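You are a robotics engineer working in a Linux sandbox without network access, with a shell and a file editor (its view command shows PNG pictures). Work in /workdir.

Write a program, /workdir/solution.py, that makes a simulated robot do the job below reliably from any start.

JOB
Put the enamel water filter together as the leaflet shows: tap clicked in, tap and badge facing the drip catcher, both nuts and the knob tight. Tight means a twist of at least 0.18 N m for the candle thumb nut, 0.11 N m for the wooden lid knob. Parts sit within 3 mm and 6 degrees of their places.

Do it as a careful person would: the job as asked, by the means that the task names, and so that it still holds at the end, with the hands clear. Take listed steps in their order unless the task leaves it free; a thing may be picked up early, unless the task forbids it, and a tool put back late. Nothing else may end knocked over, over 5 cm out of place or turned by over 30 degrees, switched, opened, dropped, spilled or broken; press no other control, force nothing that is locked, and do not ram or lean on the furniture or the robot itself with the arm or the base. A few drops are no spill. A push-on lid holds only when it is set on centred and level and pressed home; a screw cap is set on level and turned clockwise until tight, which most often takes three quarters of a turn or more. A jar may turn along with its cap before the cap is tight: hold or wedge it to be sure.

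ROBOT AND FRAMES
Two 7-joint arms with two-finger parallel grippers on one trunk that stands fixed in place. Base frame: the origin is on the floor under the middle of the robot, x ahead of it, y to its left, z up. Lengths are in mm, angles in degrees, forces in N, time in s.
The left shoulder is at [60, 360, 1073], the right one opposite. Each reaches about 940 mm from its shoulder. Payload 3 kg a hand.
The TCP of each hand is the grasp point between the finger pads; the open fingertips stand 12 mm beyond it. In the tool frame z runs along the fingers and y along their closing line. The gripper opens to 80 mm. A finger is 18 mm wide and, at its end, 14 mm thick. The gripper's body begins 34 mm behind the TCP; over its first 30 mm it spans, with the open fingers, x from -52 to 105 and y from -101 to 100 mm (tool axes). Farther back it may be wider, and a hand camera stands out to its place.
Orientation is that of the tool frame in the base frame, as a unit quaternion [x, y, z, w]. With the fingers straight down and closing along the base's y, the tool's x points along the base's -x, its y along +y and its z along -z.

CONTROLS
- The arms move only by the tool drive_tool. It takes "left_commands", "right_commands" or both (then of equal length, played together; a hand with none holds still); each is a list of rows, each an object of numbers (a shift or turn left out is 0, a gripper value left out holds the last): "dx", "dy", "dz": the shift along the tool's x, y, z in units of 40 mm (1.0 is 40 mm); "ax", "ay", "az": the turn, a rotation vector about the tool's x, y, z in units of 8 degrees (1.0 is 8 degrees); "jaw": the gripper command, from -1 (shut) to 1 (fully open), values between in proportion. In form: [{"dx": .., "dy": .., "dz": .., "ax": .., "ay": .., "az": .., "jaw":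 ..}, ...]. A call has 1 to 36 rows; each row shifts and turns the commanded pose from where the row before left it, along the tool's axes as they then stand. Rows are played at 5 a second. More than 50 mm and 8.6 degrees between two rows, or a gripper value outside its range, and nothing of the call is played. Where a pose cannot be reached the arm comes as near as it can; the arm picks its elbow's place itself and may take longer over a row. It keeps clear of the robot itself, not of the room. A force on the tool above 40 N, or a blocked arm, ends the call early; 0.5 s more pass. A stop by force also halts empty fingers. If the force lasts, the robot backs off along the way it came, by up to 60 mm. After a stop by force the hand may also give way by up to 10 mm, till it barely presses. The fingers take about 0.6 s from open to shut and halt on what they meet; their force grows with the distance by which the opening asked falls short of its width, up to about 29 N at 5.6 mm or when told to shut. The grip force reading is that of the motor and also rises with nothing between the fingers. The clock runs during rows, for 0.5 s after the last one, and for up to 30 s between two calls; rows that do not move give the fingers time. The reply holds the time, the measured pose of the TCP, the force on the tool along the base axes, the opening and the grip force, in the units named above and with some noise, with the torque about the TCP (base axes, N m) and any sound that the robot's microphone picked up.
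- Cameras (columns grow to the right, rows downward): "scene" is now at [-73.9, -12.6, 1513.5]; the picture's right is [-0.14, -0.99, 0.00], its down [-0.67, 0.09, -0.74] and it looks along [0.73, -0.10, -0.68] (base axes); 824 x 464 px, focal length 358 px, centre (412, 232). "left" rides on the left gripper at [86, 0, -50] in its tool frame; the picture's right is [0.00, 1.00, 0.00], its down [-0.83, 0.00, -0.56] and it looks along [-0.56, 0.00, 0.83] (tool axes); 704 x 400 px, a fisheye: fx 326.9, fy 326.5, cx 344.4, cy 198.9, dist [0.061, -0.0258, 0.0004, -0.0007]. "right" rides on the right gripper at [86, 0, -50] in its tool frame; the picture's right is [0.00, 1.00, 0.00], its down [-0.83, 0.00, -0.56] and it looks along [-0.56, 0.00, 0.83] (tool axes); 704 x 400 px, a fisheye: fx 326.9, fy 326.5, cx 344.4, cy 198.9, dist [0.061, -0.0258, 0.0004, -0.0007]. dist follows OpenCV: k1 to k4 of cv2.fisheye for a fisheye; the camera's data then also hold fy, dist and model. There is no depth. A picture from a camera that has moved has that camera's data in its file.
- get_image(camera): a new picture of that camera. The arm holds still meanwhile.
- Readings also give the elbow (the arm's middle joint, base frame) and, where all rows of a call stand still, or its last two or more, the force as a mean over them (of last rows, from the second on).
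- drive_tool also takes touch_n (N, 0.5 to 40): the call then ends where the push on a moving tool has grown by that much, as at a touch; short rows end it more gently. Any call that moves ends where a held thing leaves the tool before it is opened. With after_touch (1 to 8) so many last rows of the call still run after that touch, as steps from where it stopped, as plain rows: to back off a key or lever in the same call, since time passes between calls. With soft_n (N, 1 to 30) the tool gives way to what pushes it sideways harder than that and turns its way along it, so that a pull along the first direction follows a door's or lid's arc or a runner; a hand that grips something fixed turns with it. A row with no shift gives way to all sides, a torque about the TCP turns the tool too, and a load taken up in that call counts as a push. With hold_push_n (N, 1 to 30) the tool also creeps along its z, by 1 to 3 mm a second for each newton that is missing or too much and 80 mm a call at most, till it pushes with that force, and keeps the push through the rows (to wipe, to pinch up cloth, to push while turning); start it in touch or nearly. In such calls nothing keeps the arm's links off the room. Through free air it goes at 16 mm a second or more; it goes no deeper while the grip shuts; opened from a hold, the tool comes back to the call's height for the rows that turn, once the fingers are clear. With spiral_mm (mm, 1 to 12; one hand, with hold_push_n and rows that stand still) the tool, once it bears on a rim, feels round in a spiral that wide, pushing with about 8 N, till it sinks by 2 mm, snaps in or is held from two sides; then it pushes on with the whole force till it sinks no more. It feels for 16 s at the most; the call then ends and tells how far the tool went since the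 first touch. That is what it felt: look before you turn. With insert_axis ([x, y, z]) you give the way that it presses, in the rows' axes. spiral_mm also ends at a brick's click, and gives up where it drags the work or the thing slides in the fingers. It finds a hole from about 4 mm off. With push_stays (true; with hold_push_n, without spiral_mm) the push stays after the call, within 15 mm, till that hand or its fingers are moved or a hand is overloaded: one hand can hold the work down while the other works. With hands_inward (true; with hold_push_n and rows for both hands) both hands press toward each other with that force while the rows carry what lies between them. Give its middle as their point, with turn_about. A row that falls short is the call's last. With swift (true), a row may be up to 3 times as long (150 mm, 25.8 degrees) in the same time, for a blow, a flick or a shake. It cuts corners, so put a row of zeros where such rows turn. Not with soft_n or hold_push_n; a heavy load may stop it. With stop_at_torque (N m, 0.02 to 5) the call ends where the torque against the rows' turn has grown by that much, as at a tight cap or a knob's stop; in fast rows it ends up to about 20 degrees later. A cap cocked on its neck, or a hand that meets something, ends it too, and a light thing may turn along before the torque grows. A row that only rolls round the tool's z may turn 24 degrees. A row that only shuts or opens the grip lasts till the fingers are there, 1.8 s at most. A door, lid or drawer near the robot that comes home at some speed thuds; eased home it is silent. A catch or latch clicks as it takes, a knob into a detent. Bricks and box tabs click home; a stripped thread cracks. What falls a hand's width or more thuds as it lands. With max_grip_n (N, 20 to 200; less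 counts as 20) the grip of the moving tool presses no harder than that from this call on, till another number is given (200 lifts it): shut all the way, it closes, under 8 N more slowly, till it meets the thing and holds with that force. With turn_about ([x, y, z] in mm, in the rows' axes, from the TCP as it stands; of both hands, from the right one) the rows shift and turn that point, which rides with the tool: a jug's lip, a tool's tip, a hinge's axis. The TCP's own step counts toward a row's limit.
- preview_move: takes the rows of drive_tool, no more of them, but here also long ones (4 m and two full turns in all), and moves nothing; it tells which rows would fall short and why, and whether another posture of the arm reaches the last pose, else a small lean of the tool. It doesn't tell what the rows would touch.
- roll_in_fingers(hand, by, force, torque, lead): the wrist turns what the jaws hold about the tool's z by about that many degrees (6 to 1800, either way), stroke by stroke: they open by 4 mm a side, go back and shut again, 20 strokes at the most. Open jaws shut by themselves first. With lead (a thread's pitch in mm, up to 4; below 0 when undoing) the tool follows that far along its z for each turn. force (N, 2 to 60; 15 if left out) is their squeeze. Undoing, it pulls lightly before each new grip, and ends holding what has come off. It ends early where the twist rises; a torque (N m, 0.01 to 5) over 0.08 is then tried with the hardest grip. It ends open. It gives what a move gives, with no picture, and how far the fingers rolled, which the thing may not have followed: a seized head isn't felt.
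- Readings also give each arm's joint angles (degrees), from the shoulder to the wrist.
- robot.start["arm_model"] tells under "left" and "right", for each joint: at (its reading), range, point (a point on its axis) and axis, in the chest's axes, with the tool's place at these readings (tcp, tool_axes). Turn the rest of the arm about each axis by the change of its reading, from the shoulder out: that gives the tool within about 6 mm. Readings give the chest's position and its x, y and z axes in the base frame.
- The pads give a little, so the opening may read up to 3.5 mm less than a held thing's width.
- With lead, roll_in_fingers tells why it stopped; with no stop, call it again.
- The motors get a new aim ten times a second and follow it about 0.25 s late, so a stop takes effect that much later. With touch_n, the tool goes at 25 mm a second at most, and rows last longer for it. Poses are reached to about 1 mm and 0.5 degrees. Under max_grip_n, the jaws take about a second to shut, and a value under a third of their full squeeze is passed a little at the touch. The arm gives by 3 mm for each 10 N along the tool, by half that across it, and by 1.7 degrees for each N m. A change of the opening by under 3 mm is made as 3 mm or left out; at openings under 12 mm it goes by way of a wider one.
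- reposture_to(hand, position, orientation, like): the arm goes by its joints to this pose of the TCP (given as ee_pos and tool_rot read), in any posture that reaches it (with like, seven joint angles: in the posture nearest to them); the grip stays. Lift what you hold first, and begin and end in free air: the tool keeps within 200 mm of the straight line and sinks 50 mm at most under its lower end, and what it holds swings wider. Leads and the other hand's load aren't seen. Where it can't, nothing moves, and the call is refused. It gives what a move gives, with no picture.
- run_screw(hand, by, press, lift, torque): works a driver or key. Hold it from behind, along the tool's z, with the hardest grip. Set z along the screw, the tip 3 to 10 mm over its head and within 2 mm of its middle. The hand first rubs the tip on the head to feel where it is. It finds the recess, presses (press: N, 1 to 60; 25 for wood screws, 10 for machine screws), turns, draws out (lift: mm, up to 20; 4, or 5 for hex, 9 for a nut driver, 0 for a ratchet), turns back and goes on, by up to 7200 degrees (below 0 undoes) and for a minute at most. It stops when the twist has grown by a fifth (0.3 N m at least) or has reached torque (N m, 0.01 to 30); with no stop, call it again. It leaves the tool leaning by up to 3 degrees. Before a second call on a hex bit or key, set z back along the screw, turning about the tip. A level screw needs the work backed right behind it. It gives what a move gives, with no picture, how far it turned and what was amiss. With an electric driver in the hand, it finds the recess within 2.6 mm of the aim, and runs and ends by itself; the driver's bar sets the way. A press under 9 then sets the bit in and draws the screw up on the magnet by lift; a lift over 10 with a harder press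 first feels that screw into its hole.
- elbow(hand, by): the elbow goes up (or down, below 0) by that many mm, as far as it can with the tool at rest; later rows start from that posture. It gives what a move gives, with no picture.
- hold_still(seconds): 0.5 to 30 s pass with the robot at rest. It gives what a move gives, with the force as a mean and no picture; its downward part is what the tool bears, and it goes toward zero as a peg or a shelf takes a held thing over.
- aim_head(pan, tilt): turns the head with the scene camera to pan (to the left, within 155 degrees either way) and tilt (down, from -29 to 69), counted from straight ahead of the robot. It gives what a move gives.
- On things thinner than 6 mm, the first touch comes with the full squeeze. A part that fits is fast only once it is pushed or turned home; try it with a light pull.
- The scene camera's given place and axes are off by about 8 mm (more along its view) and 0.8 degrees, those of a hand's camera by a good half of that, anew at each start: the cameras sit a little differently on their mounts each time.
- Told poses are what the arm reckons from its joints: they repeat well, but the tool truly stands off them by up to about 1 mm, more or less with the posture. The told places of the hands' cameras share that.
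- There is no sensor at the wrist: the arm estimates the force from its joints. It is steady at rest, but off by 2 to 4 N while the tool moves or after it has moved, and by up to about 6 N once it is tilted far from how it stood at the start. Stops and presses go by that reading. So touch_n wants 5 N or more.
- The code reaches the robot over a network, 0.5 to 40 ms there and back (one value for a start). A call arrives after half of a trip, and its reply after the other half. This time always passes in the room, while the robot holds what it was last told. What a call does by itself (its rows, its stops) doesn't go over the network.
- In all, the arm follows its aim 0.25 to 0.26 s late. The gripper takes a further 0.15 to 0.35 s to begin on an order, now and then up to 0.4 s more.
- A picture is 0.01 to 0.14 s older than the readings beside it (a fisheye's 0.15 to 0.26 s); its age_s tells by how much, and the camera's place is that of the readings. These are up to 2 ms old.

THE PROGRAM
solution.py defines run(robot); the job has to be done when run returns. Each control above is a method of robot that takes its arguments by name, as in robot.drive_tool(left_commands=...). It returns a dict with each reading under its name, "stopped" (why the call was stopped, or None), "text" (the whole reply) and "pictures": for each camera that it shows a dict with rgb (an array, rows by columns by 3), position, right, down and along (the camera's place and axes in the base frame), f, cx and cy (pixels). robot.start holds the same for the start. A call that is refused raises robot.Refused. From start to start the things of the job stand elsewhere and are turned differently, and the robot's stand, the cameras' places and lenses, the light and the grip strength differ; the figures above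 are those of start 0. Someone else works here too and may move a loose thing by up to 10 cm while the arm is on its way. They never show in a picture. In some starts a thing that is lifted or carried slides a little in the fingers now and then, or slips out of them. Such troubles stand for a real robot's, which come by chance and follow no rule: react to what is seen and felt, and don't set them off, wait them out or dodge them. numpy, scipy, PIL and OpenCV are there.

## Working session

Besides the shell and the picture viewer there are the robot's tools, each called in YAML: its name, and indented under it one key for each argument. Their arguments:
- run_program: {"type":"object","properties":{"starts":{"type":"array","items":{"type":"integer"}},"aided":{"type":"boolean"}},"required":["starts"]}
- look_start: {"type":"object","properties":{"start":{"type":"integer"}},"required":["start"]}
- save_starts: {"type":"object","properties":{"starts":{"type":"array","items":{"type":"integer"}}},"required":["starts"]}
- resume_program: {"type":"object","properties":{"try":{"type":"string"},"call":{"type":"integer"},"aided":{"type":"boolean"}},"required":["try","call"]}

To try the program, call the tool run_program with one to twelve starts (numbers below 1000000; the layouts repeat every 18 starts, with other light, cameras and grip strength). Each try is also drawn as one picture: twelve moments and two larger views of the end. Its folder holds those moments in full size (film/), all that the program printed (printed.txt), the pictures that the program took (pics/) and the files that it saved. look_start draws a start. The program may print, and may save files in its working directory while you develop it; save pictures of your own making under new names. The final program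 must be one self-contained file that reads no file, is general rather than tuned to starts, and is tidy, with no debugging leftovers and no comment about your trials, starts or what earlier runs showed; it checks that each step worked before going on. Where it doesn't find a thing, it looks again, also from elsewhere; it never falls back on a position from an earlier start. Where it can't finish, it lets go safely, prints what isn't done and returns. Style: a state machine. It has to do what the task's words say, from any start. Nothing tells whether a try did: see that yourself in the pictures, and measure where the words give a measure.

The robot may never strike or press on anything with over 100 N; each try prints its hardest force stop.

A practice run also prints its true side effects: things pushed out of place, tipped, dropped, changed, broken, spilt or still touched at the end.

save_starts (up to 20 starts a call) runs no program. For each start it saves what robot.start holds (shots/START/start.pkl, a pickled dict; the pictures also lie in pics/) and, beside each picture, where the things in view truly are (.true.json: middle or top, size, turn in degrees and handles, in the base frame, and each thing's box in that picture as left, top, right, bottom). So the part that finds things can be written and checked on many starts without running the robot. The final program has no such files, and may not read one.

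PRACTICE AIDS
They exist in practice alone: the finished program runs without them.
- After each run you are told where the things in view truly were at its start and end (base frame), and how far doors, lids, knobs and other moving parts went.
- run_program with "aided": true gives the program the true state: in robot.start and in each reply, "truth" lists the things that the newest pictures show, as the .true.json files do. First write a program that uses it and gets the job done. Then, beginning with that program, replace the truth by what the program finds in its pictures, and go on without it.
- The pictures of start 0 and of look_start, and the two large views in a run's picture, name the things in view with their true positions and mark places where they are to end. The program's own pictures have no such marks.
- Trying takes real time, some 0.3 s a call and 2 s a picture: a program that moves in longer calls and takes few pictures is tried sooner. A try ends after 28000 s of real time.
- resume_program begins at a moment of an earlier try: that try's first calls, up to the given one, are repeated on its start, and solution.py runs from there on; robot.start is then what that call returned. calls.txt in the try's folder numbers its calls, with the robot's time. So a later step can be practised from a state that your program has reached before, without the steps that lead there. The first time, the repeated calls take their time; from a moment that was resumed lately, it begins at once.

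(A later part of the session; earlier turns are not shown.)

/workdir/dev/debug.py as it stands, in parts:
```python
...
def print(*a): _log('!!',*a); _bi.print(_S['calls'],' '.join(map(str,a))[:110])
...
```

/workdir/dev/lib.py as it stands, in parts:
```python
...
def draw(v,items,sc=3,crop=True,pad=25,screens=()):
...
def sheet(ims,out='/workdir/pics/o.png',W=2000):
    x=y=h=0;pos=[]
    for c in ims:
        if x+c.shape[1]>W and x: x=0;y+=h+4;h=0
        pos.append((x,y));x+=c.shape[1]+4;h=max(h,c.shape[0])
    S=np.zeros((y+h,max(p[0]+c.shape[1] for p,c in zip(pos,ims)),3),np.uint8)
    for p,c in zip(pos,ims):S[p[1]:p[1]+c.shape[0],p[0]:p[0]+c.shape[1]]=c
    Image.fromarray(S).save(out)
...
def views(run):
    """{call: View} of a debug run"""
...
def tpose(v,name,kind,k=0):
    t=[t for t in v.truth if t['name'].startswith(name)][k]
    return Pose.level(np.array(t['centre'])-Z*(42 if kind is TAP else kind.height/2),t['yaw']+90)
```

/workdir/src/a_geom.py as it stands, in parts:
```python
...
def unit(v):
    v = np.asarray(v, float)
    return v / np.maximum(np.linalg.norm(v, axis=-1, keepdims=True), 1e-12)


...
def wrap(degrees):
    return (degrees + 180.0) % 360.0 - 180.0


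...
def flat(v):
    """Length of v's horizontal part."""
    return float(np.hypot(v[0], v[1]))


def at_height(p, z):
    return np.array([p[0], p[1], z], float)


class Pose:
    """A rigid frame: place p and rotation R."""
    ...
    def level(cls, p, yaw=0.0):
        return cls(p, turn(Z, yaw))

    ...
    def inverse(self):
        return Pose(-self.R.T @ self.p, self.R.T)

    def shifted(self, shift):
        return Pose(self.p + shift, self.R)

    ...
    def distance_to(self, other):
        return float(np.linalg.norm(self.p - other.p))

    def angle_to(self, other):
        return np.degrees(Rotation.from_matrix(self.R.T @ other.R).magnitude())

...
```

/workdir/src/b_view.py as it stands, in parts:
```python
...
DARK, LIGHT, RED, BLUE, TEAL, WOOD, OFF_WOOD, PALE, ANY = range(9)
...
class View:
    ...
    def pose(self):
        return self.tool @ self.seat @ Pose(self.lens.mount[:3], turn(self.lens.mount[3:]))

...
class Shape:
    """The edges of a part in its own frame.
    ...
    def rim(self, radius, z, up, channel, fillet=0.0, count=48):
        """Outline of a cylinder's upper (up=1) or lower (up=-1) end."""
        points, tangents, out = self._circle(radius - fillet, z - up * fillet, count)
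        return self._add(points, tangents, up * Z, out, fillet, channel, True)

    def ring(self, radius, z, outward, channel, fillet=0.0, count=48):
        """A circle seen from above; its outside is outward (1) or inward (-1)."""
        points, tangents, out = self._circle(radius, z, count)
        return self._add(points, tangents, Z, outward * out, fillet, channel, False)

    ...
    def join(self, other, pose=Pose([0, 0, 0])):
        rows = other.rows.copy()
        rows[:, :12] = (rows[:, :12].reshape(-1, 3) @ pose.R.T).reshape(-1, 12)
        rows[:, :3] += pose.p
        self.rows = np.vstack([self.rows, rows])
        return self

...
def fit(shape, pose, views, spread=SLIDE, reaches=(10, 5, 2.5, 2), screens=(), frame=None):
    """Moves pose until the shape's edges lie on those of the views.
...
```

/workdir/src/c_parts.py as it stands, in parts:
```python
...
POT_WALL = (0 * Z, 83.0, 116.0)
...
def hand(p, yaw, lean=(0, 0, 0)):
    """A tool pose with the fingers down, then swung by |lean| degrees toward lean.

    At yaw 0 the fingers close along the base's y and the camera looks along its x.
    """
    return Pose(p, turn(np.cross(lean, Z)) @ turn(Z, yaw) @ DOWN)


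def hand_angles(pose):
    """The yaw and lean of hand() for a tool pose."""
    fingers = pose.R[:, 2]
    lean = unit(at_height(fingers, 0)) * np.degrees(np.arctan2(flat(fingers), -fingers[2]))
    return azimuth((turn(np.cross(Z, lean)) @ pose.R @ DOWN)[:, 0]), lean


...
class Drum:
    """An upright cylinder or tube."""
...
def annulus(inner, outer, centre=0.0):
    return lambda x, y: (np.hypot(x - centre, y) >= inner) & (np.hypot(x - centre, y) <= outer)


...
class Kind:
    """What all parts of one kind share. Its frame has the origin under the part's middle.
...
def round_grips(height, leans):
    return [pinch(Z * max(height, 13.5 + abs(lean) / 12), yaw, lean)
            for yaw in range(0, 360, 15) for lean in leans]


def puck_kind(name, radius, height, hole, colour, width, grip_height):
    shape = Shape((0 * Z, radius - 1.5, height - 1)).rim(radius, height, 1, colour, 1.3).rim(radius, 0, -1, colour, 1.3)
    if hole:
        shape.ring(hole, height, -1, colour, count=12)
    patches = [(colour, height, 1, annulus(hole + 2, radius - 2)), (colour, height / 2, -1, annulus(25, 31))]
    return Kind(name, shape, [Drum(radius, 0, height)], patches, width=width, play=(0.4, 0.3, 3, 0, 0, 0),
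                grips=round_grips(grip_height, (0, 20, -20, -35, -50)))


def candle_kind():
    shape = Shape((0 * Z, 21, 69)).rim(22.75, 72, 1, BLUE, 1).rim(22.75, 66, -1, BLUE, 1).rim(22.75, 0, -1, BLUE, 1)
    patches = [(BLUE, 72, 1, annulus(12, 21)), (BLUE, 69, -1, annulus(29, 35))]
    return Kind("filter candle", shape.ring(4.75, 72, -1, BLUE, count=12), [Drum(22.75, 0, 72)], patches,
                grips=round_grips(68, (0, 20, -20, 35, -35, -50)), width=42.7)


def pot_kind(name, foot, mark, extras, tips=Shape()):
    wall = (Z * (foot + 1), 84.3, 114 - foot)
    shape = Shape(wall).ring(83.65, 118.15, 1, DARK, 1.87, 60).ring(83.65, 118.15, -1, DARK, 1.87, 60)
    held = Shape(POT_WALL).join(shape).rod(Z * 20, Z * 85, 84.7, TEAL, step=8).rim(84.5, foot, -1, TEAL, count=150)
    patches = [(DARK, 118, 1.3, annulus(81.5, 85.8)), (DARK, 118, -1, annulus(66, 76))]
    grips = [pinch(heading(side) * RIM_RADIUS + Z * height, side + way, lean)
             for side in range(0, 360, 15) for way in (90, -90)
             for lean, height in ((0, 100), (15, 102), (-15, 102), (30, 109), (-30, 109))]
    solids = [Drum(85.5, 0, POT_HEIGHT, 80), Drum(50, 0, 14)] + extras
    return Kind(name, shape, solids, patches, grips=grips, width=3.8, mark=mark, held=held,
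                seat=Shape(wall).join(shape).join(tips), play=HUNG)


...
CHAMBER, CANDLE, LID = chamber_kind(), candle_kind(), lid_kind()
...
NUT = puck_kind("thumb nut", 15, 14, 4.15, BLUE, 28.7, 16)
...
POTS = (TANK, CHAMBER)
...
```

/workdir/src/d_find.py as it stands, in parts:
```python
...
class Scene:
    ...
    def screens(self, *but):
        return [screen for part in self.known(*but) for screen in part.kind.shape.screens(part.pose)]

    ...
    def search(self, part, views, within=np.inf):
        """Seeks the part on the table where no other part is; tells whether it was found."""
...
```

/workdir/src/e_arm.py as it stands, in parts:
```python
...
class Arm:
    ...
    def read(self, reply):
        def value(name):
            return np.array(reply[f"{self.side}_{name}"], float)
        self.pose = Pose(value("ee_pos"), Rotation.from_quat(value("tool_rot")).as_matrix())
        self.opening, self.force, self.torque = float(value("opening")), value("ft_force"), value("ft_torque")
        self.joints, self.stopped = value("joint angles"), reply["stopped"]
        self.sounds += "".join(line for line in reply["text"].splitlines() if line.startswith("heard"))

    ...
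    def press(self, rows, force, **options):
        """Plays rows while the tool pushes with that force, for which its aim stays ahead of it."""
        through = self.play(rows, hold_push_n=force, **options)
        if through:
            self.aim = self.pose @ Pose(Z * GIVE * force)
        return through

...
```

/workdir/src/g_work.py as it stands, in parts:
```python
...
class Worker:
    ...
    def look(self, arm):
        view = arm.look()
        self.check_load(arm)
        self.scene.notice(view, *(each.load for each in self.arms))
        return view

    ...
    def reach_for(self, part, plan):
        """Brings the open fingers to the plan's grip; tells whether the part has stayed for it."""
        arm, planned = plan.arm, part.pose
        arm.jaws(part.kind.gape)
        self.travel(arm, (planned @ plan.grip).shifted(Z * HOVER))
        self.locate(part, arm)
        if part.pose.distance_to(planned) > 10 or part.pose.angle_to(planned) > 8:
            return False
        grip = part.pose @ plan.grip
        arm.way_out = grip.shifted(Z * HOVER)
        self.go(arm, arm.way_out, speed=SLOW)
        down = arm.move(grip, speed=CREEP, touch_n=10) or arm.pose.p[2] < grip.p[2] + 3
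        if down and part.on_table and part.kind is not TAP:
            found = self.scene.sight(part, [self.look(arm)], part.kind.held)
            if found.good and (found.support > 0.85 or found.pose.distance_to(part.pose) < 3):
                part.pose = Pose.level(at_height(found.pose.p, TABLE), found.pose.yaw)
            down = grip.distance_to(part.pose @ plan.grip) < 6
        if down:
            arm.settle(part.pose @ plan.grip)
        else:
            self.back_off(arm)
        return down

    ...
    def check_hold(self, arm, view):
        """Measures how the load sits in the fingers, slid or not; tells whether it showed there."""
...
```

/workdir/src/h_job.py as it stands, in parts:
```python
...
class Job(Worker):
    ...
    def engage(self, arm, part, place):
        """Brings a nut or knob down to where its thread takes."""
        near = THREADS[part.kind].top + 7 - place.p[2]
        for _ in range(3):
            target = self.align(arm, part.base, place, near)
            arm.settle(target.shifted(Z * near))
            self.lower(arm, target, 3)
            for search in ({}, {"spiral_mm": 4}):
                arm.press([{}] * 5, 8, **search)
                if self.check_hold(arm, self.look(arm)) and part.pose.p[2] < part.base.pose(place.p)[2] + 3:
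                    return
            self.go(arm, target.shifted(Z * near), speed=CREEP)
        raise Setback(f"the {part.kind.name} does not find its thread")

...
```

```bash
cd /workdir; python3 - <<'E'
import glob,re,collections,numpy as np
R=collections.defaultdict(list)
for f in sorted(glob.glob('runs/05[1-6]*/log.txt')):
    L=open(f).read().splitlines()
    for a,b in zip(L,L[1:]):
        if ' hold ' in a and ' see ' in b and a.split()[0]==b.split()[0]:
            m=re.search(r'see (.*?) (\d+)/(\d+) .*err \[(.*?)\]',b); h=re.search(r'hold (.*?) (True|False)',a)
            if m: R[h[1],m[1]].append((int(m[2]),int(m[3]),np.hypot(*map(float,m[4].split()[:2])),f.split('/')[1],b.split()[0]))
for k,r in R.items():
    s=np.array([x[0]/max(x[1],1) for x in r]); e=np.array([x[2] for x in r])
    print(k,len(r),np.percentile(s,[0,2,10,50]).round(2),'notgood',(s<=.6).sum(),'good but >2.2mm',[(x[3],x[4],round(x[2],1)) for x,q in zip(r,s) if q>.6 and x[2]>2.2 and x[0]>=12][:6],'low',[(x[3],x[4],x[0],x[1],round(x[2],1)) for x,q in zip(r,s) if q<.45][:8])
E
```

```text
('drip catcher', 'stand') 63 [0.36 0.45 0.52 0.72] notgood 20 good but >2.2mm [('051_start87', '166', np.float64(2.6)), ('051_start87', '172', np.float64(2.3))] low [('056_start111', '83', 20, 55, np.float64(1.8)), ('056_start118', '122', 22, 50, np.float64(0.1))]
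('tank', 'stand') 71 [0.69 0.71 0.73 0.79] notgood 0 good but >2.2mm [] low []
('top chamber', 'tank') 56 [0.   0.25 0.65 0.88] notgood 5 good but >2.2mm [] low [('056_start105', '426', 3, 13, np.float64(0.9)), ('056_start105', '431', 9, 21, np.float64(0.5)), ('056_start74', '283', 0, 0, np.float64(1.1))]
('candle seal', 'top chamber') 106 [0.67 0.7  0.75 0.87] notgood 0 good but >2.2mm [] low []
('filter candle', 'top chamber') 132 [0.84 0.87 0.89 0.94] notgood 0 good but >2.2mm [] low []
('thumb nut', 'filter candle') 103 [0.   0.06 0.39 0.75] notgood 24 good but >2.2mm [('056_start74', '733', np.float64(2.2))] low [('051_start57', '635', 21, 48, np.float64(4.1)), ('051_start63', '678', 20, 47, np.float64(3.7)), ('051_start82', '762', 19, 49, np.float64(4.2)), ('051_start87', '784', 19, 46, np.float64(3.6)), ('054_start73', '707', 15, 49, np.float64(3.1)), ('054_start98', '655', 16, 48, np.float64(4.4)), ('056_start102', '748', 15, 48, np.float64(7.2)), ('056_start102', '759', 2, 33, np.float64(3.3))]
('lid', 'top chamber') 51 [0. 0. 0. 0.] notgood 49 good but >2.2mm [] low [('051_start57', '850', 0, 1, np.float64(0.7)), ('051_start57', '856', 0, 2, np.float64(0.7)), ('051_start63', '900', 4, 12, np.float64(0.7)), ('051_start63', '906', 6, 14, np.float64(0.8)), ('051_start63', '912', 6, 14, np.float64(0.6)), ('051_start73', '1080', 8, 21, np.float64(2.4)), ('051_start74', '1078', 0, 0, np.float64(0.4)), ('051_start74', '1084', 0, 0, np.float64(0.4))]
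('lid knob', 'lid') 47 [0.84 0.85 0.9  0.97] notgood 0 good but >2.2mm [] low []
```

```bash
cd /workdir/dev; cat > t103.py <<'E'
from lib import *
ims=[]
for r,c in (('051_start57',635),('051_start82',762),('054_start73',707),('056_start102',748)):
    v=views(r)[c]
    n=[t for t in v.truth if t['name'].startswith('filter candle')]
    t=min(n,key=lambda t:flat(v.tool.p-t['centre']))
    p=Pose.level(np.array(t['centre'])-Z*36)
    n=[t for t in v.truth if t['name'].startswith('candle thumb')]
    t=min(n,key=lambda t:np.linalg.norm(v.tool.p-t['centre']))
    q=Pose.level(np.array(t['centre'])-Z*7)
    ims.append(draw(v,[(CANDLE.seat,p)],sc=2,pad=60,screens=NUT.shape.screens(q)+CANDLE.shape.screens(p)))
sheet(ims)
E
python3 t103.py
```

```text
(no output)
```

View /workdir/pics/o.png

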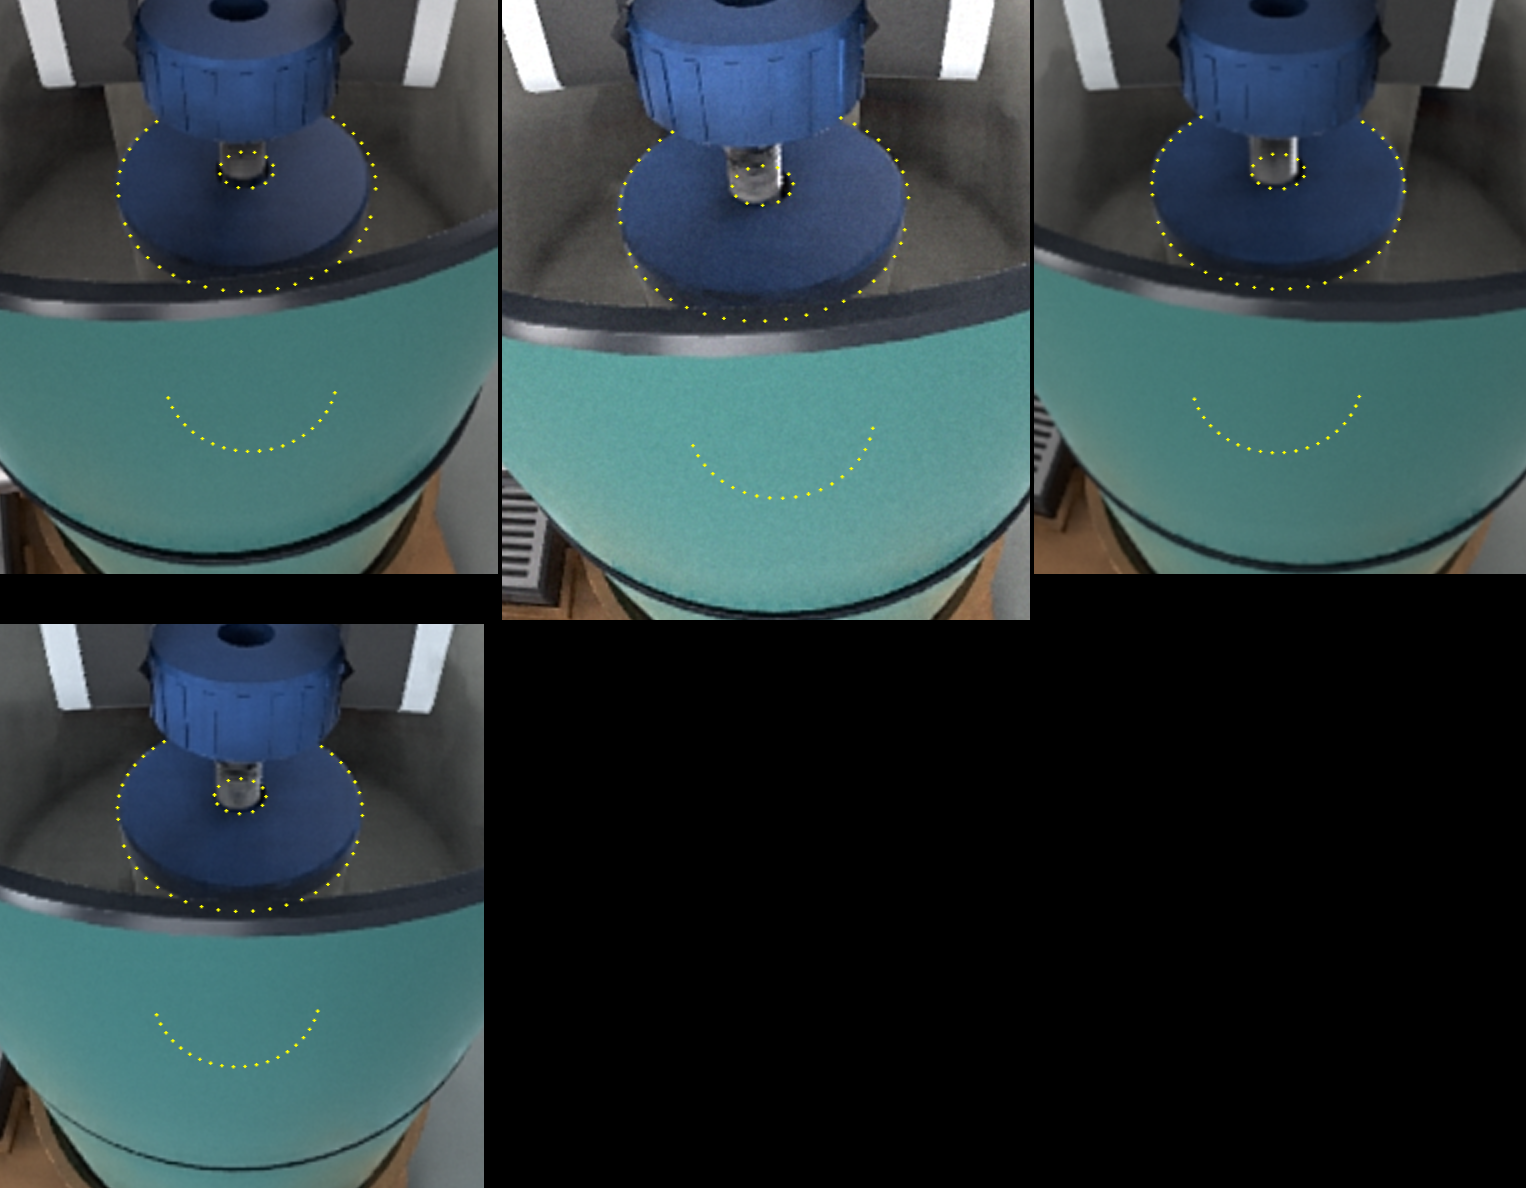

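```bash
cd /workdir/dev; cat > tcan.py <<'E'
from lib import *
cup=(0*Z,21,69)
def rod(s,step=1.0): return s.rod(Z*73,Z*83,3.9,ANY,step=step)
S={'old':CANDLE.seat,
 'ring':Shape(cup).ring(22.2,71.7,1,BLUE),
 'ring+rod':rod(Shape(cup).ring(22.2,71.7,1,BLUE)),
 'fring+rod':rod(Shape(cup).ring(21.75,71,1,BLUE,1)),
 'ring22+rod':rod(Shape(cup).ring(22.4,72,1,BLUE)),
 'rim+rod':rod(Shape(cup).rim(22.75,72,1,BLUE,1,96)),
 }
res={k:[] for k in S}; tags=[]
rng=np.random.default_rng(0)
for d in sorted(glob.glob('/workdir/runs/05[1-6]*')):
    if not os.path.exists(d+'/log.txt'): continue
    L=open(d+'/log.txt').read().splitlines()
    calls=[int(a.split()[0]) for a,b in zip(L,L[1:]) if 'hold thumb' in a and 'see filter candle' in b]
    if not calls: continue
    V=views(os.path.basename(d))
    for c in calls:
        v=V[c]
        def near(tn,h):
            n=[t for t in v.truth if t['name'].startswith(tn)]
            t=min(n,key=lambda t:flat(v.tool.p-t['centre'])); return Pose.level(np.array(t['centre'])-Z*h/2),t['tilt']
        try: (p,tl),(q,_),(ch,_)=near('filter candle',72),near('candle thumb',14),near('enamel top',120)
        except ValueError: continue
        if tl>2: continue
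        scr=NUT.shape.screens(q)+CHAMBER.shape.screens(ch)
        tags.append((os.path.basename(d),c)); off=np.r_[rng.uniform(-2,2,2),0]
        for k,sh in S.items():
            f=fit(sh,p.shifted(off),[v],(3,3,1.5,0,0,0),(14,7,3,2),scr)
            e=f.pose.p-p.p; fw=unit(at_height(v.tool.p-v.pose.p,0))
            res[k].append((f.support,flat(e),e@fw,e[2],f.hits))
for k,r in res.items():
    r=np.array(r); print(k,len(r),'support',np.percentile(r[:,0],[0,2,10,50]),'err',np.percentile(r[:,1],[50,90,98,100]),'fwd %.2f dz %.2f'%(np.median(r[:,2]),np.median(r[:,3])),'minhits',r[:,4].min())
E
python3 tcan.py
```

```text
old 99 support [0.23 0.33 0.43 0.74] err [0.94 3.88 5.   7.14] fwd 0.73 dz -0.51 minhits 11.0
ring 99 support [0.38 0.39 0.46 0.76] err [2.   5.17 5.54 5.69] fwd -1.94 dz 1.64 minhits 15.0
ring+rod 99 support [0.47 0.5  0.56 0.69] err [1.97 5.37 5.84 6.54] fwd -1.89 dz 1.49 minhits 25.0
fring+rod 99 support [0.55 0.57 0.61 0.72] err [2.52 3.79 4.22 4.55] fwd 0.19 dz 0.33 minhits 27.0
ring22+rod 99 support [0.51 0.52 0.58 0.69] err [1.48 5.02 5.35 6.16] fwd -1.21 dz 0.63 minhits 26.0
rim+rod 99 support [0.6  0.66 0.74 0.87] err [0.57 1.16 1.43 1.87] fwd 0.07 dz -0.01 minhits 30.0
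```

```bash
cd /workdir; cp -r src src_bak_056; python3 - <<'E'
import sys; sys.path.insert(0,'/workdir/dev'); from sub import sub
sub('src/c_parts.py','''def puck_kind(name, radius, height, hole, colour, width, grip_height):
    shape = Shape((0 * Z, radius - 1.5, height - 1)).rim(radius, height, 1, colour, 1.3).rim(radius, 0, -1, colour, 1.3)
    if hole:
        shape.ring(hole, height, -1, colour, count=12)
    patches = [(colour, height, 1, annulus(hole + 2, radius - 2)), (colour, height / 2, -1, annulus(25, 31))]
    return Kind(name, shape, [Drum(radius, 0, height)], patches, width=width, play=(0.4, 0.3, 3, 0, 0, 0),
                grips=round_grips(grip_height, (0, 20, -20, -35, -50)))
''','''def puck_kind(name, radius, height, hole, colour, width, grip_height):
    """A small round part. Held, it may stand out against its own colour, so any edge counts then."""
    def outline(channel, count):
        shape = Shape((0 * Z, radius - 1.5, height - 1))
        shape.rim(radius, height, 1, channel, 1.3).rim(radius, 0, -1, channel, 1.3)
        return shape.ring(hole, height, -1, channel, count=count) if hole else shape

    patches = [(colour, height, 1, annulus(hole + 2, radius - 2)), (colour, height / 2, -1, annulus(25, 31))]
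    return Kind(name, outline(colour, 12), [Drum(radius, 0, height)], patches, width=width, held=outline(ANY, 20),
                play=(0.4, 0.3, 3, 0, 0, 0), grips=round_grips(grip_height, (0, 20, -20, -35, -50)))
''')
sub('src/c_parts.py','''    patches = [(BLUE, 72, 1, annulus(12, 21)), (BLUE, 69, -1, annulus(29, 35))]
    return Kind("filter candle", shape.ring(4.75, 72, -1, BLUE, count=12), [Drum(22.75, 0, 72)], patches,
                grips=round_grips(68, (0, 20, -20, 35, -35, -50)), width=42.7)
''','''    seat = Shape(*shape.cups).rim(22.75, 72, 1, BLUE, 1, 96).rod(Z * 73, Z * 83, 3.9, ANY, step=1)
    patches = [(BLUE, 72, 1, annulus(12, 21)), (BLUE, 69, -1, annulus(29, 35))]
    return Kind("filter candle", shape.ring(4.75, 72, -1, BLUE, count=12), [Drum(22.75, 0, 72)], patches,
                grips=round_grips(68, (0, 20, -20, 35, -35, -50)), width=42.7, seat=seat)
''')
sub('src/g_work.py','''[self.look(arm)], part.kind.held)
''','''[self.look(arm)], part.kind.held if part.kind in POTS else None)
''')
sub('src/h_job.py','''            for search in ({}, {"spiral_mm": 4}):
                arm.press([{}] * 5, 8, **search)
                if self.check_hold(arm, self.look(arm)) and part.pose.p[2] < part.base.pose(place.p)[2] + 3:
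                    return
''','''            for search in ({}, {"spiral_mm": 2}, {"spiral_mm": 4}):
                arm.press([{}] * 5, 8, **search)
                self.check_hold(arm, self.look(arm))
                if part.pose.p[2] < part.base.pose(place.p)[2] + 3:
                    return
''')
E
grep -n "candle.*follow\|locate(part.base" src/*.py; awk '$1>=395 && $1<=470' runs/056_start105/log.txt | cut -c1-170
```

```text
src/h_job.py:328:            self.locate(part.base, arm)
 397  658     see top chamber 90/94 [ 916.3 -125.7  730.9]  err [ 0.3 -0.7  0.9] yaw 0.2
 401  665     see top chamber 71/84 [ 916.4 -125.8  730.4]  err [ 0.4 -0.8  0.4] yaw 0.2
 409  673     hold top chamber True 69/78 [1.2 0.2 0.8] [-1.5 -0.  -1.6] err [ 0.3 -0.8  0.6] yaw 1.8 tilt 2
 414  684     hold top chamber True 43/81 [ 0.1 -0.3  1.8] [-2.4  0.5 -1.8] err [ 0.5 -0.5 -0.7] yaw 1.1 tilt 1
 414  684     see tank 6/11 [704.1  11.8 796.1]  err [-0.9  0.8  0.1] yaw 0.4
 420  688     hold top chamber True 39/88 [-1.5 -1.4  6.3] [-1.3  1.3 -1.4] err [ 3.1 -2.  -4. ] yaw 1.7 tilt 1
 420  688     see tank 13/27 [704.2  11.4 796. ]  err [-0.8  0.4 -0. ] yaw 0.4
 426  693     hold top chamber True 43/88 [-1.7 -1.2  5.4] [-1.7  1.1 -1.1] err [ 1.9 -1.7 -3.9] yaw 0.7 tilt 2
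 426  693     see tank 3/13 [704.6  10.2 796. ]  err [-0.4 -0.8  0. ] yaw 0.4
 431  697     hold top chamber True 38/88 [-2.2 -1.8  7.8] [-1.2  1.6 -1.1] err [ 3.4 -2.8 -5.1] yaw 0.9 tilt 2
 431  697     see tank 9/21 [705.   10.5 795.9]  err [-0.  -0.5 -0.1] yaw 0.4
 439  710    lowered to 2.5 above [ 619.2   20.6 1025.3] F [ 1.6 -1.2 -0.8] open 4.7
 447  720     see top chamber 70/75 [699.2  14.5 910.2] tilt 5.8 err [ 0.5 -0.5  0.9] yaw 2.6 tilt 6
 447  720    confirm top chamber False
 447  720   plan top chamber 0.8 left [ 630.   39. 1018.] yaw -111 lean 6 -> [ 626.   40. 1006.] yaw -111 lean 0
 453  732     see top chamber 73/81 [699.6  15.3 910. ] tilt 5.6 err [ 0.4 -0.   0.7] yaw 2.6 tilt 6
 461  744     hold top chamber True 51/56 [-0.7 -0.1 -0.9] [ 0.5 -0.2 -0.1] err [0.6 0.1 1.1] yaw 2.6 tilt 6
 465  748     hold top chamber True 65/76 [-0.3 -0.3 -1.1] [ 1.1 -0.3  0.2] err [-0.6  0.1  0.8] yaw 2.2 tilt 1
 465  748     see tank 29/33 [704.   11.6 796.5]  err [0.  0.6 0.5] yaw 0.4
```

```bash
cd /workdir/dev; cat > t104.py <<'E'
from lib import *
V=views('056_start105'); ims=[]
for c in (409,414,420,431):
    v=V[c]; p=tpose(v,'enamel top',CHAMBER)
    ims.append(draw(v,[(CHAMBER.held,p)],sc=1.4 and 2,crop=False,screens=CHAMBER.held.screens(p))[::1])
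ims=[cv2.resize(np.ascontiguousarray(i),None,fx=.68,fy=.68,interpolation=cv2.INTER_AREA) for i in ims]
sheet(ims)
E
python3 t104.py; cd ..; cat runs/05[1-6]*/log.txt | grep 'hold top\|hold tank' | python3 -c "
import sys,re,numpy as np
r=[]
for l in sys.stdin:
    m=re.search(r'(\d+)/(\d+) .*err \[(.*?)\]',l)
    if m: e=np.array(m[3].split(),float); r.append((int(m[1])/max(int(m[2]),1),np.hypot(*e[:2]),abs(e[2])))
r=np.array(r);print(len(r),np.percentile(r,[0,2,5,10,50,90,95,98,100],axis=0).round(2))"
```

```text
184 [[0.43 0.   0.  ]
 [0.57 0.1  0.1 ]
 [0.7  0.2  0.2 ]
 [0.75 0.24 0.33]
 [0.88 0.64 1.  ]
 [0.95 1.25 1.77]
 [0.98 1.66 2.  ]
 [1.   3.21 4.  ]
 [1.   4.4  5.1 ]]
```

View /workdir/pics/o.png

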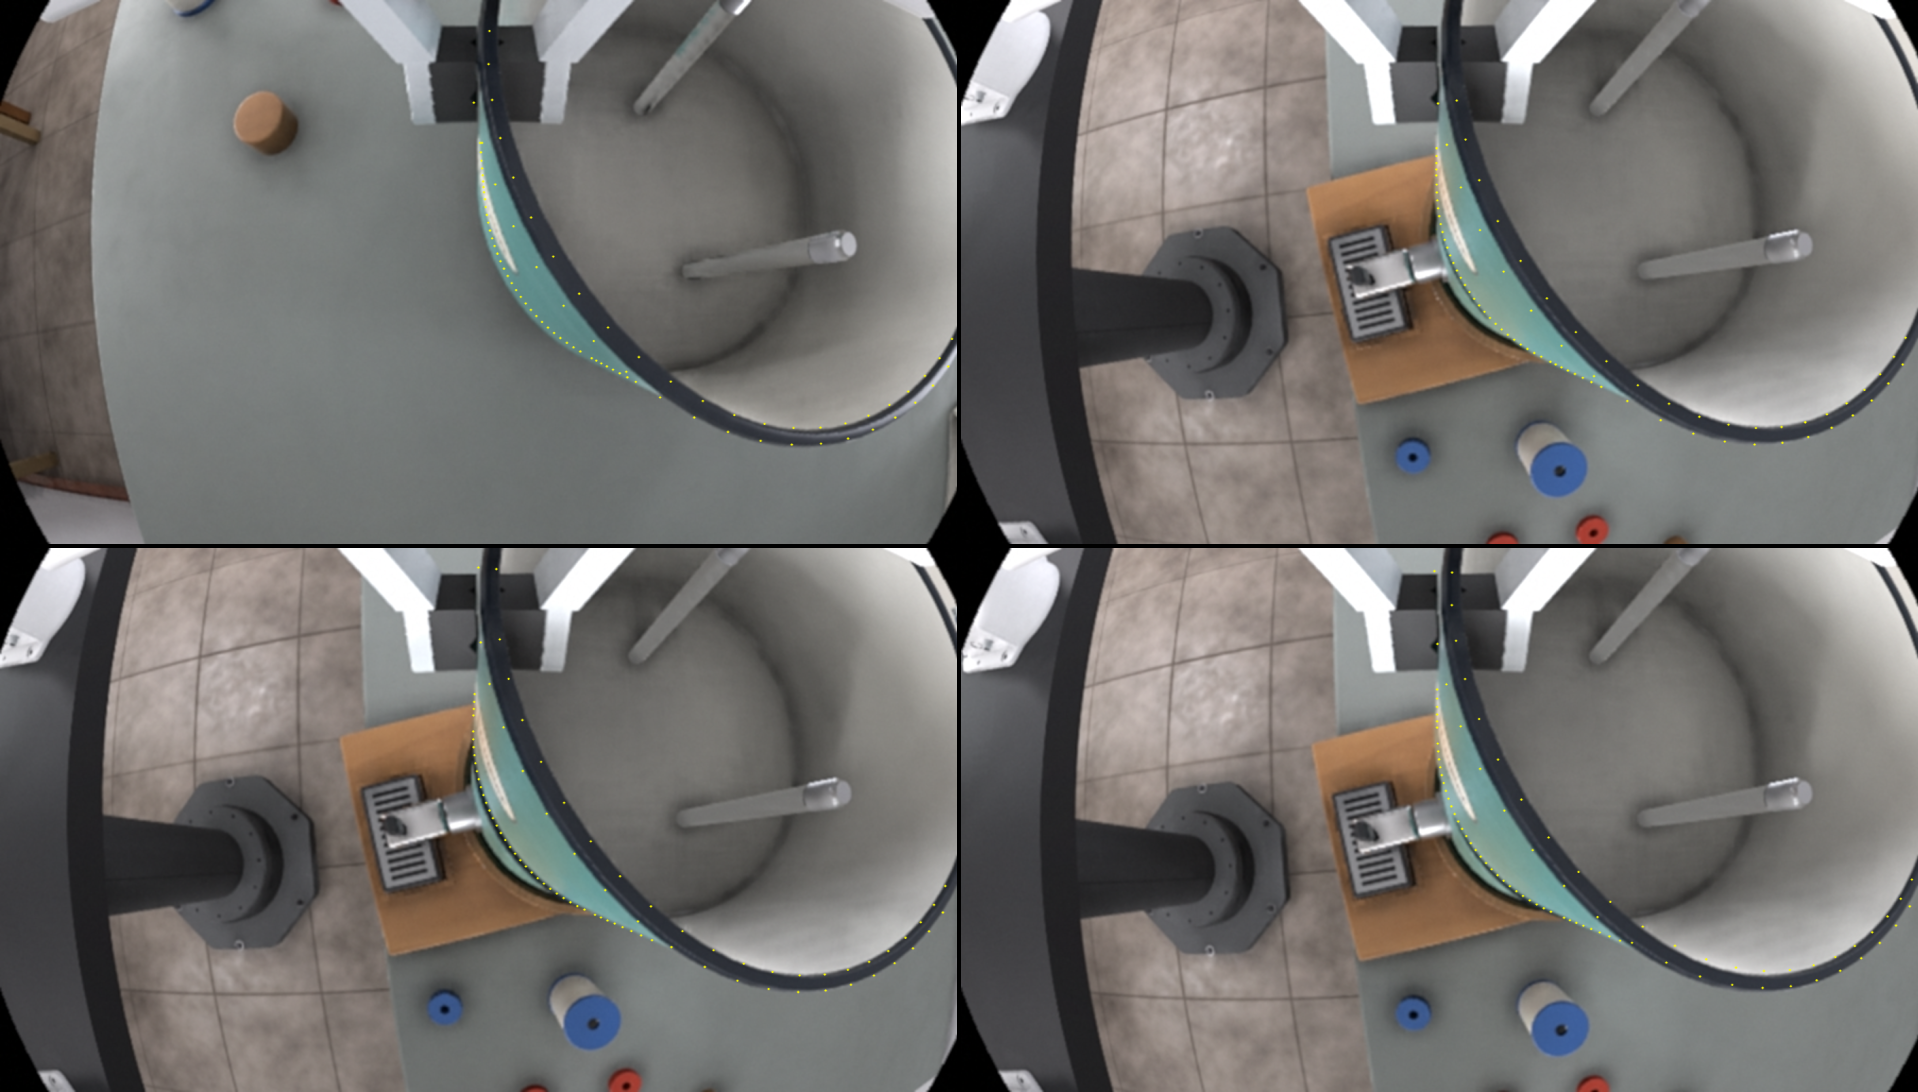

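```bash
cd /workdir/dev; cat > tch.py <<'E'
from lib import *
def rods(z0,step,tip=False):
    s=Shape(POT_WALL).join(CHAMBER.held)
    for y in (39,-39):
        s.rod([0,y,z0],[0,y,107],3.9,ANY,step=step)
    return s
S={'old':CHAMBER.held,'r60':rods(60,4),'r20':rods(20,6),'r20s':rods(20,10)}
res={k:[] for k in S}; tags=[]
rng=np.random.default_rng(0)
for d in sorted(glob.glob('/workdir/runs/05[1-6]*')):
    if not os.path.exists(d+'/log.txt'): continue
    L=open(d+'/log.txt').read().splitlines(); V=views(os.path.basename(d)); c0=None
    for l in L:
        c=int(l.split()[0]) if l.split()[0].isdigit() else 0
        if 'see top chamber' in l: c0=c
        if 'hold top' in l:
            v0,v=V[c0],V[c]
            try: p0,p=tpose(v0,'enamel top',CHAMBER),tpose(v,'enamel top',CHAMBER)
            except IndexError: continue
            if p0.p[2]>740: continue
            p0=p0@Pose.level(0*Z,rng.uniform(-1,1))
            hold=v0.tool.inverse()@p0
            g=min(CHAMBER.grips,key=lambda g:g.distance_to(hold.inverse())+g.angle_to(hold.inverse()))
            hold=hold.shifted(-Y*hold(g.p)[1])
            frame=hand(v.tool.p,hand_angles(v.tool)[0]); tags.append((os.path.basename(d),c))
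            for k,sh in S.items():
                slides={}
                for slide in range(0,28,4):
                    if slide<12 or not any(f.good for f in slides):
                        for reaches in ((14,7,3,2),(5,3,2)):
                            slides[fit(sh,(v.tool@hold).shifted(-Z*slide),[v],CHAMBER.play,reaches,(),frame)]=slide
                f=max(slides,key=lambda e:e.merit-slides[e]/4)
                e=f.pose(Z*60)-p(Z*60)
                res[k].append((f.support,flat(e),abs(e[2]),abs(wrap(f.pose.yaw-p.yaw))))
for k,r in res.items():
    r=np.array(r); print(k,len(r),'support',np.percentile(r[:,0],[0,2,10,50]),'xy',np.percentile(r[:,1],[50,90,98,100]),'z',np.percentile(r[:,2],[50,90,98,100]),'yaw',np.percentile(r[:,3],[50,90,100]),[tags[i] for i in np.flatnonzero(r[:,1]>2)][:6])
E
time python3 tch.py
```

```text
Traceback (most recent call last):
  File "/workdir/dev/tch.py", line 12, in <module>
    L=open(d+'/log.txt').read().splitlines(); V=views(os.path.basename(d)); c0=None
                                                ~~~~~^^^^^^^^^^^^^^^^^^^^^
  File "/workdir/dev/lib.py", line 39, in views
    assert len(P)==len(M),(len(P),len(M))
           ^^^^^^^^^^^^^^
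AssertionError: (5, 4)

real	0m6.674s
user	0m6.760s
sys	0m0.064s
```

```bash
cd /workdir/dev; sed -i "s#glob.glob('/workdir/runs/05\[1-6\]\*')#glob.glob('/workdir/runs/05[146]*')#" tch.py; time python3 tch.py
```

```text
old 73 support [0.52 0.54 0.74 0.9 ] xy [0.67 2.5  5.05 5.47] z [0.99 1.94 5.72 6.3 ] yaw [0.61 1.61 2.8 ] [('051_start57', 218), ('051_start87', 327), ('051_start87', 330), ('051_start87', 335), ('054_start92', 286), ('056_start105', 414)]
r60 73 support [0.63 0.65 0.73 0.85] xy [0.67 1.41 2.94 3.12] z [0.96 1.8  2.25 2.58] yaw [0.39 1.04 2.79] [('051_start87', 327), ('051_start87', 330), ('051_start87', 335), ('054_start92', 286), ('056_start107', 285)]
r20 73 support [0.71 0.73 0.76 0.84] xy [0.64 1.41 2.94 3.12] z [0.97 1.83 2.42 2.58] yaw [0.39 1.06 2.58] [('051_start87', 327), ('051_start87', 330), ('051_start87', 335), ('054_start92', 286), ('056_start107', 285)]
r20s 73 support [0.71 0.73 0.77 0.86] xy [0.62 1.41 2.94 3.12] z [0.97 1.84 2.57 2.58] yaw [0.43 1.15 2.28] [('051_start87', 327), ('051_start87', 330), ('051_start87', 335), ('054_start92', 286), ('056_start107', 285)]
real	0m17.316s
user	0m17.137s
sys	0m0.162s
```

```bash
cd /workdir; python3 - <<'E'
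import sys; sys.path.insert(0,'/workdir/dev'); from sub import sub
sub('src/c_parts.py','''mark=mark, held=held,
''','''mark=mark, held=held.join(tips),
''')
E
awk '$1>=100 && $1<=300' runs/056_start105/log.txt | cut -c1-170 | grep -v 'see stand\|plan.*NONE' | head -70
```

```text
 101  194     see candle seal 60/60 [ 650.8 -275.6  730.3]  err [ 0.8 -0.6  0.3]
 101  194   target [662.   0. 730.] 6 []
 101  194   plan stand 0.7 left [651.  89. 758.] yaw 4 lean 0 -> [549. -12. 758.] yaw 6 lean 0
 120  230 == place_catcher
 120  230   plan drip catcher 16.2 left [560. 331. 755.] yaw -55 lean 20 -> [552.  19. 772.] yaw -83 lean 21
 120  230   plan drip catcher 15.6 left [560. 331. 755.] yaw -55 lean 20 -> [552.  19. 772.] yaw -83 lean 21
 120  230   plan drip catcher 15.9 left [560. 331. 755.] yaw -55 lean 20 -> [552.  19. 772.] yaw -83 lean 21
 120  230   plan drip catcher 14.4 right [560. 331. 755.] yaw 125 lean 20 -> [552.  19. 772.] yaw 97 lean 21
 120  230   plan drip catcher 13.2 right [560. 331. 755.] yaw 125 lean 20 -> [552.  19. 772.] yaw 97 lean 21
 120  230   plan drip catcher 13.2 right [560. 331. 755.] yaw 125 lean 20 -> [552.  19. 772.] yaw 97 lean 21
 120  230   plan drip catcher 13.5 right [560. 331. 755.] yaw -55 lean 20 -> [560. -40. 772.] yaw 99 lean 21
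 120  230   plan drip catcher 13.5 right [560. 331. 755.] yaw -55 lean 20 -> [560. -40. 772.] yaw 99 lean 21
 120  230   plan drip catcher 13.3 left [560. 331. 755.] yaw 125 lean 20 -> [560. -40. 772.] yaw -81 lean 21
 120  230   plan drip catcher 13.2 left [560. 331. 755.] yaw 125 lean 20 -> [560. -40. 772.] yaw -81 lean 21
 120  230   plan drip catcher 13.3 left [595. 282. 755.] yaw -55 lean 20 -> [560. -40. 772.] yaw -81 lean 21
 120  230   plan drip catcher 13.8 left [595. 282. 755.] yaw -55 lean 20 -> [560. -40. 772.] yaw -81 lean 21
 120  230   plan drip catcher 15.8 right [560. 331. 755.] yaw 125 lean 20 -> [552.  19. 772.] yaw 97 lean 21
 120  230   plan drip catcher 16.6 right [560. 331. 755.] yaw 125 lean 20 -> [552.  19. 772.] yaw 97 lean 21
 120  230   plan drip catcher 16.9 right [560. 331. 755.] yaw -55 lean 20 -> [560. -40. 772.] yaw 99 lean 21
 120  230   plan drip catcher 14.6 right [595. 282. 755.] yaw -55 lean 20 -> [552.  19. 772.] yaw 97 lean 21
 120  230   plan drip catcher 16.8 right [560. 331. 755.] yaw -55 lean 20 -> [560. -40. 772.] yaw 99 lean 21
 120  230   plan drip catcher 16.5 right [560. 331. 755.] yaw -55 lean 20 -> [560. -40. 772.] yaw 99 lean 21
 120  230   plan drip catcher 14.3 right [595. 282. 755.] yaw -55 lean 20 -> [552.  19. 772.] yaw 97 lean 21
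 120  230   plan drip catcher 15.4 right [560. 331. 755.] yaw -55 lean 20 -> [560. -40. 772.] yaw 99 lean 21
 120  230   plan drip catcher 14.6 right [560. 331. 755.] yaw -55 lean 20 -> [560. -40. 772.] yaw 99 lean 21
 120  230   plan drip catcher 13.8 right [560. 331. 755.] yaw -55 lean 20 -> [560. -40. 772.] yaw 99 lean 21
 120  230   plan drip catcher 13.7 right [595. 282. 755.] yaw 125 lean 20 -> [560. -40. 772.] yaw 99 lean 21
 120  230   plan drip catcher 15.1 right [560. 331. 755.] yaw 125 lean 20 -> [552.  19. 772.] yaw 97 lean 21
 120  230   plan drip catcher 5.3 left [560. 331. 755.] yaw -55 lean 0 -> [577. 223. 755.] yaw 50 lean 0
 124  237     see drip catcher 104/120 [577.2 306.4 730.8]  err [ 0.2 -0.6  0.8] yaw 180.0
 128  244     see drip catcher 63/77 [577.4 306.2 730.4]  err [ 0.4 -0.8  0.4] yaw -179.8
 137  256     hold drip catcher True 59/61 [ 0.1 -0.1 -1.1] [-0.2 -0.   0. ] err [ 0.  -0.3  0.7] yaw -180.0
 139  263    lowered to 0.6 above [577.4 222.9 754.5] F [1.2 2.  1.2] open 49.1
 143  268     see drip catcher 118/120 [596.8 245.8 730.6]  err [ 0.8 -0.2  0.6] yaw -179.6
 143  268   plan drip catcher 13.5 right [578. 223. 755.] yaw 50 lean 20 -> [560. -40. 772.] yaw 99 lean 21
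 149  278     search lid False [727.  617.2 730. ] err [-1.   0.2  0.5]
 149  278     see drip catcher 104/120 [597.  245.4 731. ]  err [ 1.  -0.6  1. ] yaw -179.7
 153  285     see drip catcher 79/104 [597.  245.4 731.2]  err [ 1.  -0.6  1.2] yaw -179.6
 164  301     hold drip catcher True 55/84 [-0.2 -0.2 -0.4] [ 0.2 -0.   0.1] err [ 0.8 -1.1  0.8] yaw 180.0 tilt 8
 170  306     hold drip catcher True 51/84 [-0.3 -0.1 -0.3] [ 0.2 -0.   0.2] err [ 0.9 -1.1  0.2] yaw 179.9 tilt 8
 175  315    lowered to -0.4 above [561.6 -40.2 771.9] F [-1.7  0.7  9.2] open 49.1
 180  324     see drip catcher 93/120 [559.3  -9.4 744.5] tilt 0.6 err [1.1 0.5 0.5] yaw 179.8
 180  324    confirm drip catcher True
 180  324 == place_tank
 180  324   plan tank 0.4 left [800. 271. 830.] yaw 31 lean 0 -> [626.  40. 896.] yaw -111 lean 0
 186  334     see tank 84/100 [757.  342.3 730.8]  err [-0.  -0.7  0.8] yaw -24.7
 190  341     see tank 67/73 [756.8 342.  731.5]  err [-0.2 -1.   1.5] yaw -24.7
 196  346     hold tank True 70/72 [-0.5 -0.2 -0.9] [0.9 0.2 0.9] err [ 0.4 -0.4  0.6] yaw -24.7 tilt 1
 199  355     hold tank True 69/78 [-1.2 -0.5  0.6] [0.7 0.3 0.4] err [-0.2  0.1  1. ] yaw -22.8
 205  360     hold tank True 67/78 [-1.1 -0.6  0.6] [0.7 0.3 0.5] err [-0.   0.2  1.3] yaw -22.9
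 209  368    lowered to 0.8 above [625.3  40.8 897.9] F [ 1.1  1.6 -3.4] open 3.1
 218  381     see tank 67/83 [703.7   8.7 796.4] tilt 0.3 err [-0.3 -1.   0.4] yaw -23.0
 218  381    confirm tank True
 218  381     yaw tank False 120.0 err [-0.3 -1.3  0. ] yaw 88.0
 218  381 !! the mark of the tank is not on the near side
 218  381   plan tank 0.5 right [682. -72. 896.] yaw 165 lean 0 -> [636.  59. 896.] yaw 54 lean 0
 223  392     see tank 94/96 [704.2   9.7 797.1]  err [ 0.2 -0.3  1.1] yaw 88.0
 232  405     hold tank True 63/74 [-0.3  0.1 -0.7] [-0.9 -0.  -0.5] err [ 0.7 -0.4  1.1] yaw 87.7 tilt 1
 233  406     STOP stopped in row 5 (right hand): the held thing left the tool; the commanded pose is now the measured one
 233  406 !! place_tank: the tank is no longer in the fingers
 233  406 == recover
 233  406 == take_stock
 265  451     see tank 417/437 [704.   -4.6 802.3] tilt 3.9 err [ 0.8 -0.4  0.1] yaw 72.8 tilt 4
 265  451     yaw top chamber True 96.2 err [ 0.4 -0.1  0. ] yaw 0.2
 265  451   stock missing []
 265  451 == place_stand
 265  451 == place_catcher
 265  451 == place_tank
 265  451   plan tank 0.7 right [687. -80. 908.] yaw 169 lean 4 -> [626.  40. 896.] yaw 69 lean 0
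 270  465     see tank 74/83 [703.6  -3.7 802.4] tilt 3.7 err [0.6 0.2 0.3] yaw 72.8 tilt 4
```

```bash
cd /workdir; for r in 111 115; do grep -A14 '== fit_tap' runs/056_start$r/log.txt | cut -c1-190 | tail -11; echo; done; grep -h 'pushed' runs/05[146]*/log.txt | awk '{print $4}' | sort | uniq -c
```

```text
 824 1347 == fit_nuts
 824 1347 == square_up
 831 1353     see stand 204/250 [663.  -18.8 731. ]  err [-0.   0.2  1. ] yaw 0.0
 831 1353     see top chamber 125/141 [706.  -18.3 907.2]  err [0.  0.7 1.2] yaw -0.8
 831 1353     turn tank True -1.2 29/54 err [-0.9  1.6  0. ] yaw 0.8
 831 1353     turn top chamber True 1.6 40/40 err [0.  0.7 0. ] yaw -0.4
 831 1353    facing -1.2 1.6 tank -2 mber 2  nut -59  nut 227
 831 1353 == place_lid
 831 1353   plan lid 1.9 left [800. 434. 770.] yaw 0 lean 10 -> [ 706.  -18. 1059.] yaw -73 lean 10
 837 1363     see lid 61/61 [800.8 433.7 730.2]  err [ 0.8 -0.3  0.7]
 841 1369     see lid 35/45 [800.6 433.6 730.5]  err [ 0.6 -0.4  1. ]

 223  363     see top chamber 68/73 [ 815.5 -210.8  731.5]  err [-0.5 -0.8  1.5] yaw -0.4
 231  371     hold top chamber True 65/73 [ 0.9 -0.4 -0.9] [ 1.2 -0.4  0.4] err [-0.7 -0.8  1.1] yaw -0.3 tilt 1
 235  378     hold top chamber True 65/77 [ 0.5 -0.3 -0.8] [ 1.6 -0.4  0. ] err [-0.5 -0.2  1.7] yaw 0.1
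 235  378     see tank 25/30 [705.9  20.6 796.3]  err [-0.1 -0.4  0.3] yaw 1.2
 241  383     hold top chamber True 66/76 [ 0.7 -0.3 -0.6] [ 1.5 -0.3  0.2] err [-0.  -0.2  1.1] yaw -0.5
 241  383     see tank 26/32 [705.9  20.6 796.6]  err [-0.1 -0.4  0.6] yaw 1.2
 245  392    lowered to 0.7 above [ 667.1  -53.2 1006.7] F [ 1.   0.4 -5. ] open 4.2
 254  402     see top chamber 81/83 [706.3  20.5 906.7] tilt 0.1 err [-0.6 -0.4  0.7] yaw -0.2
 254  402    confirm top chamber True
 254  402     yaw top chamber True 2.1 err [-0.7 -0.5 -0. ] yaw 0.1
 254  402 == place_seals

      2 False
     24 True
```

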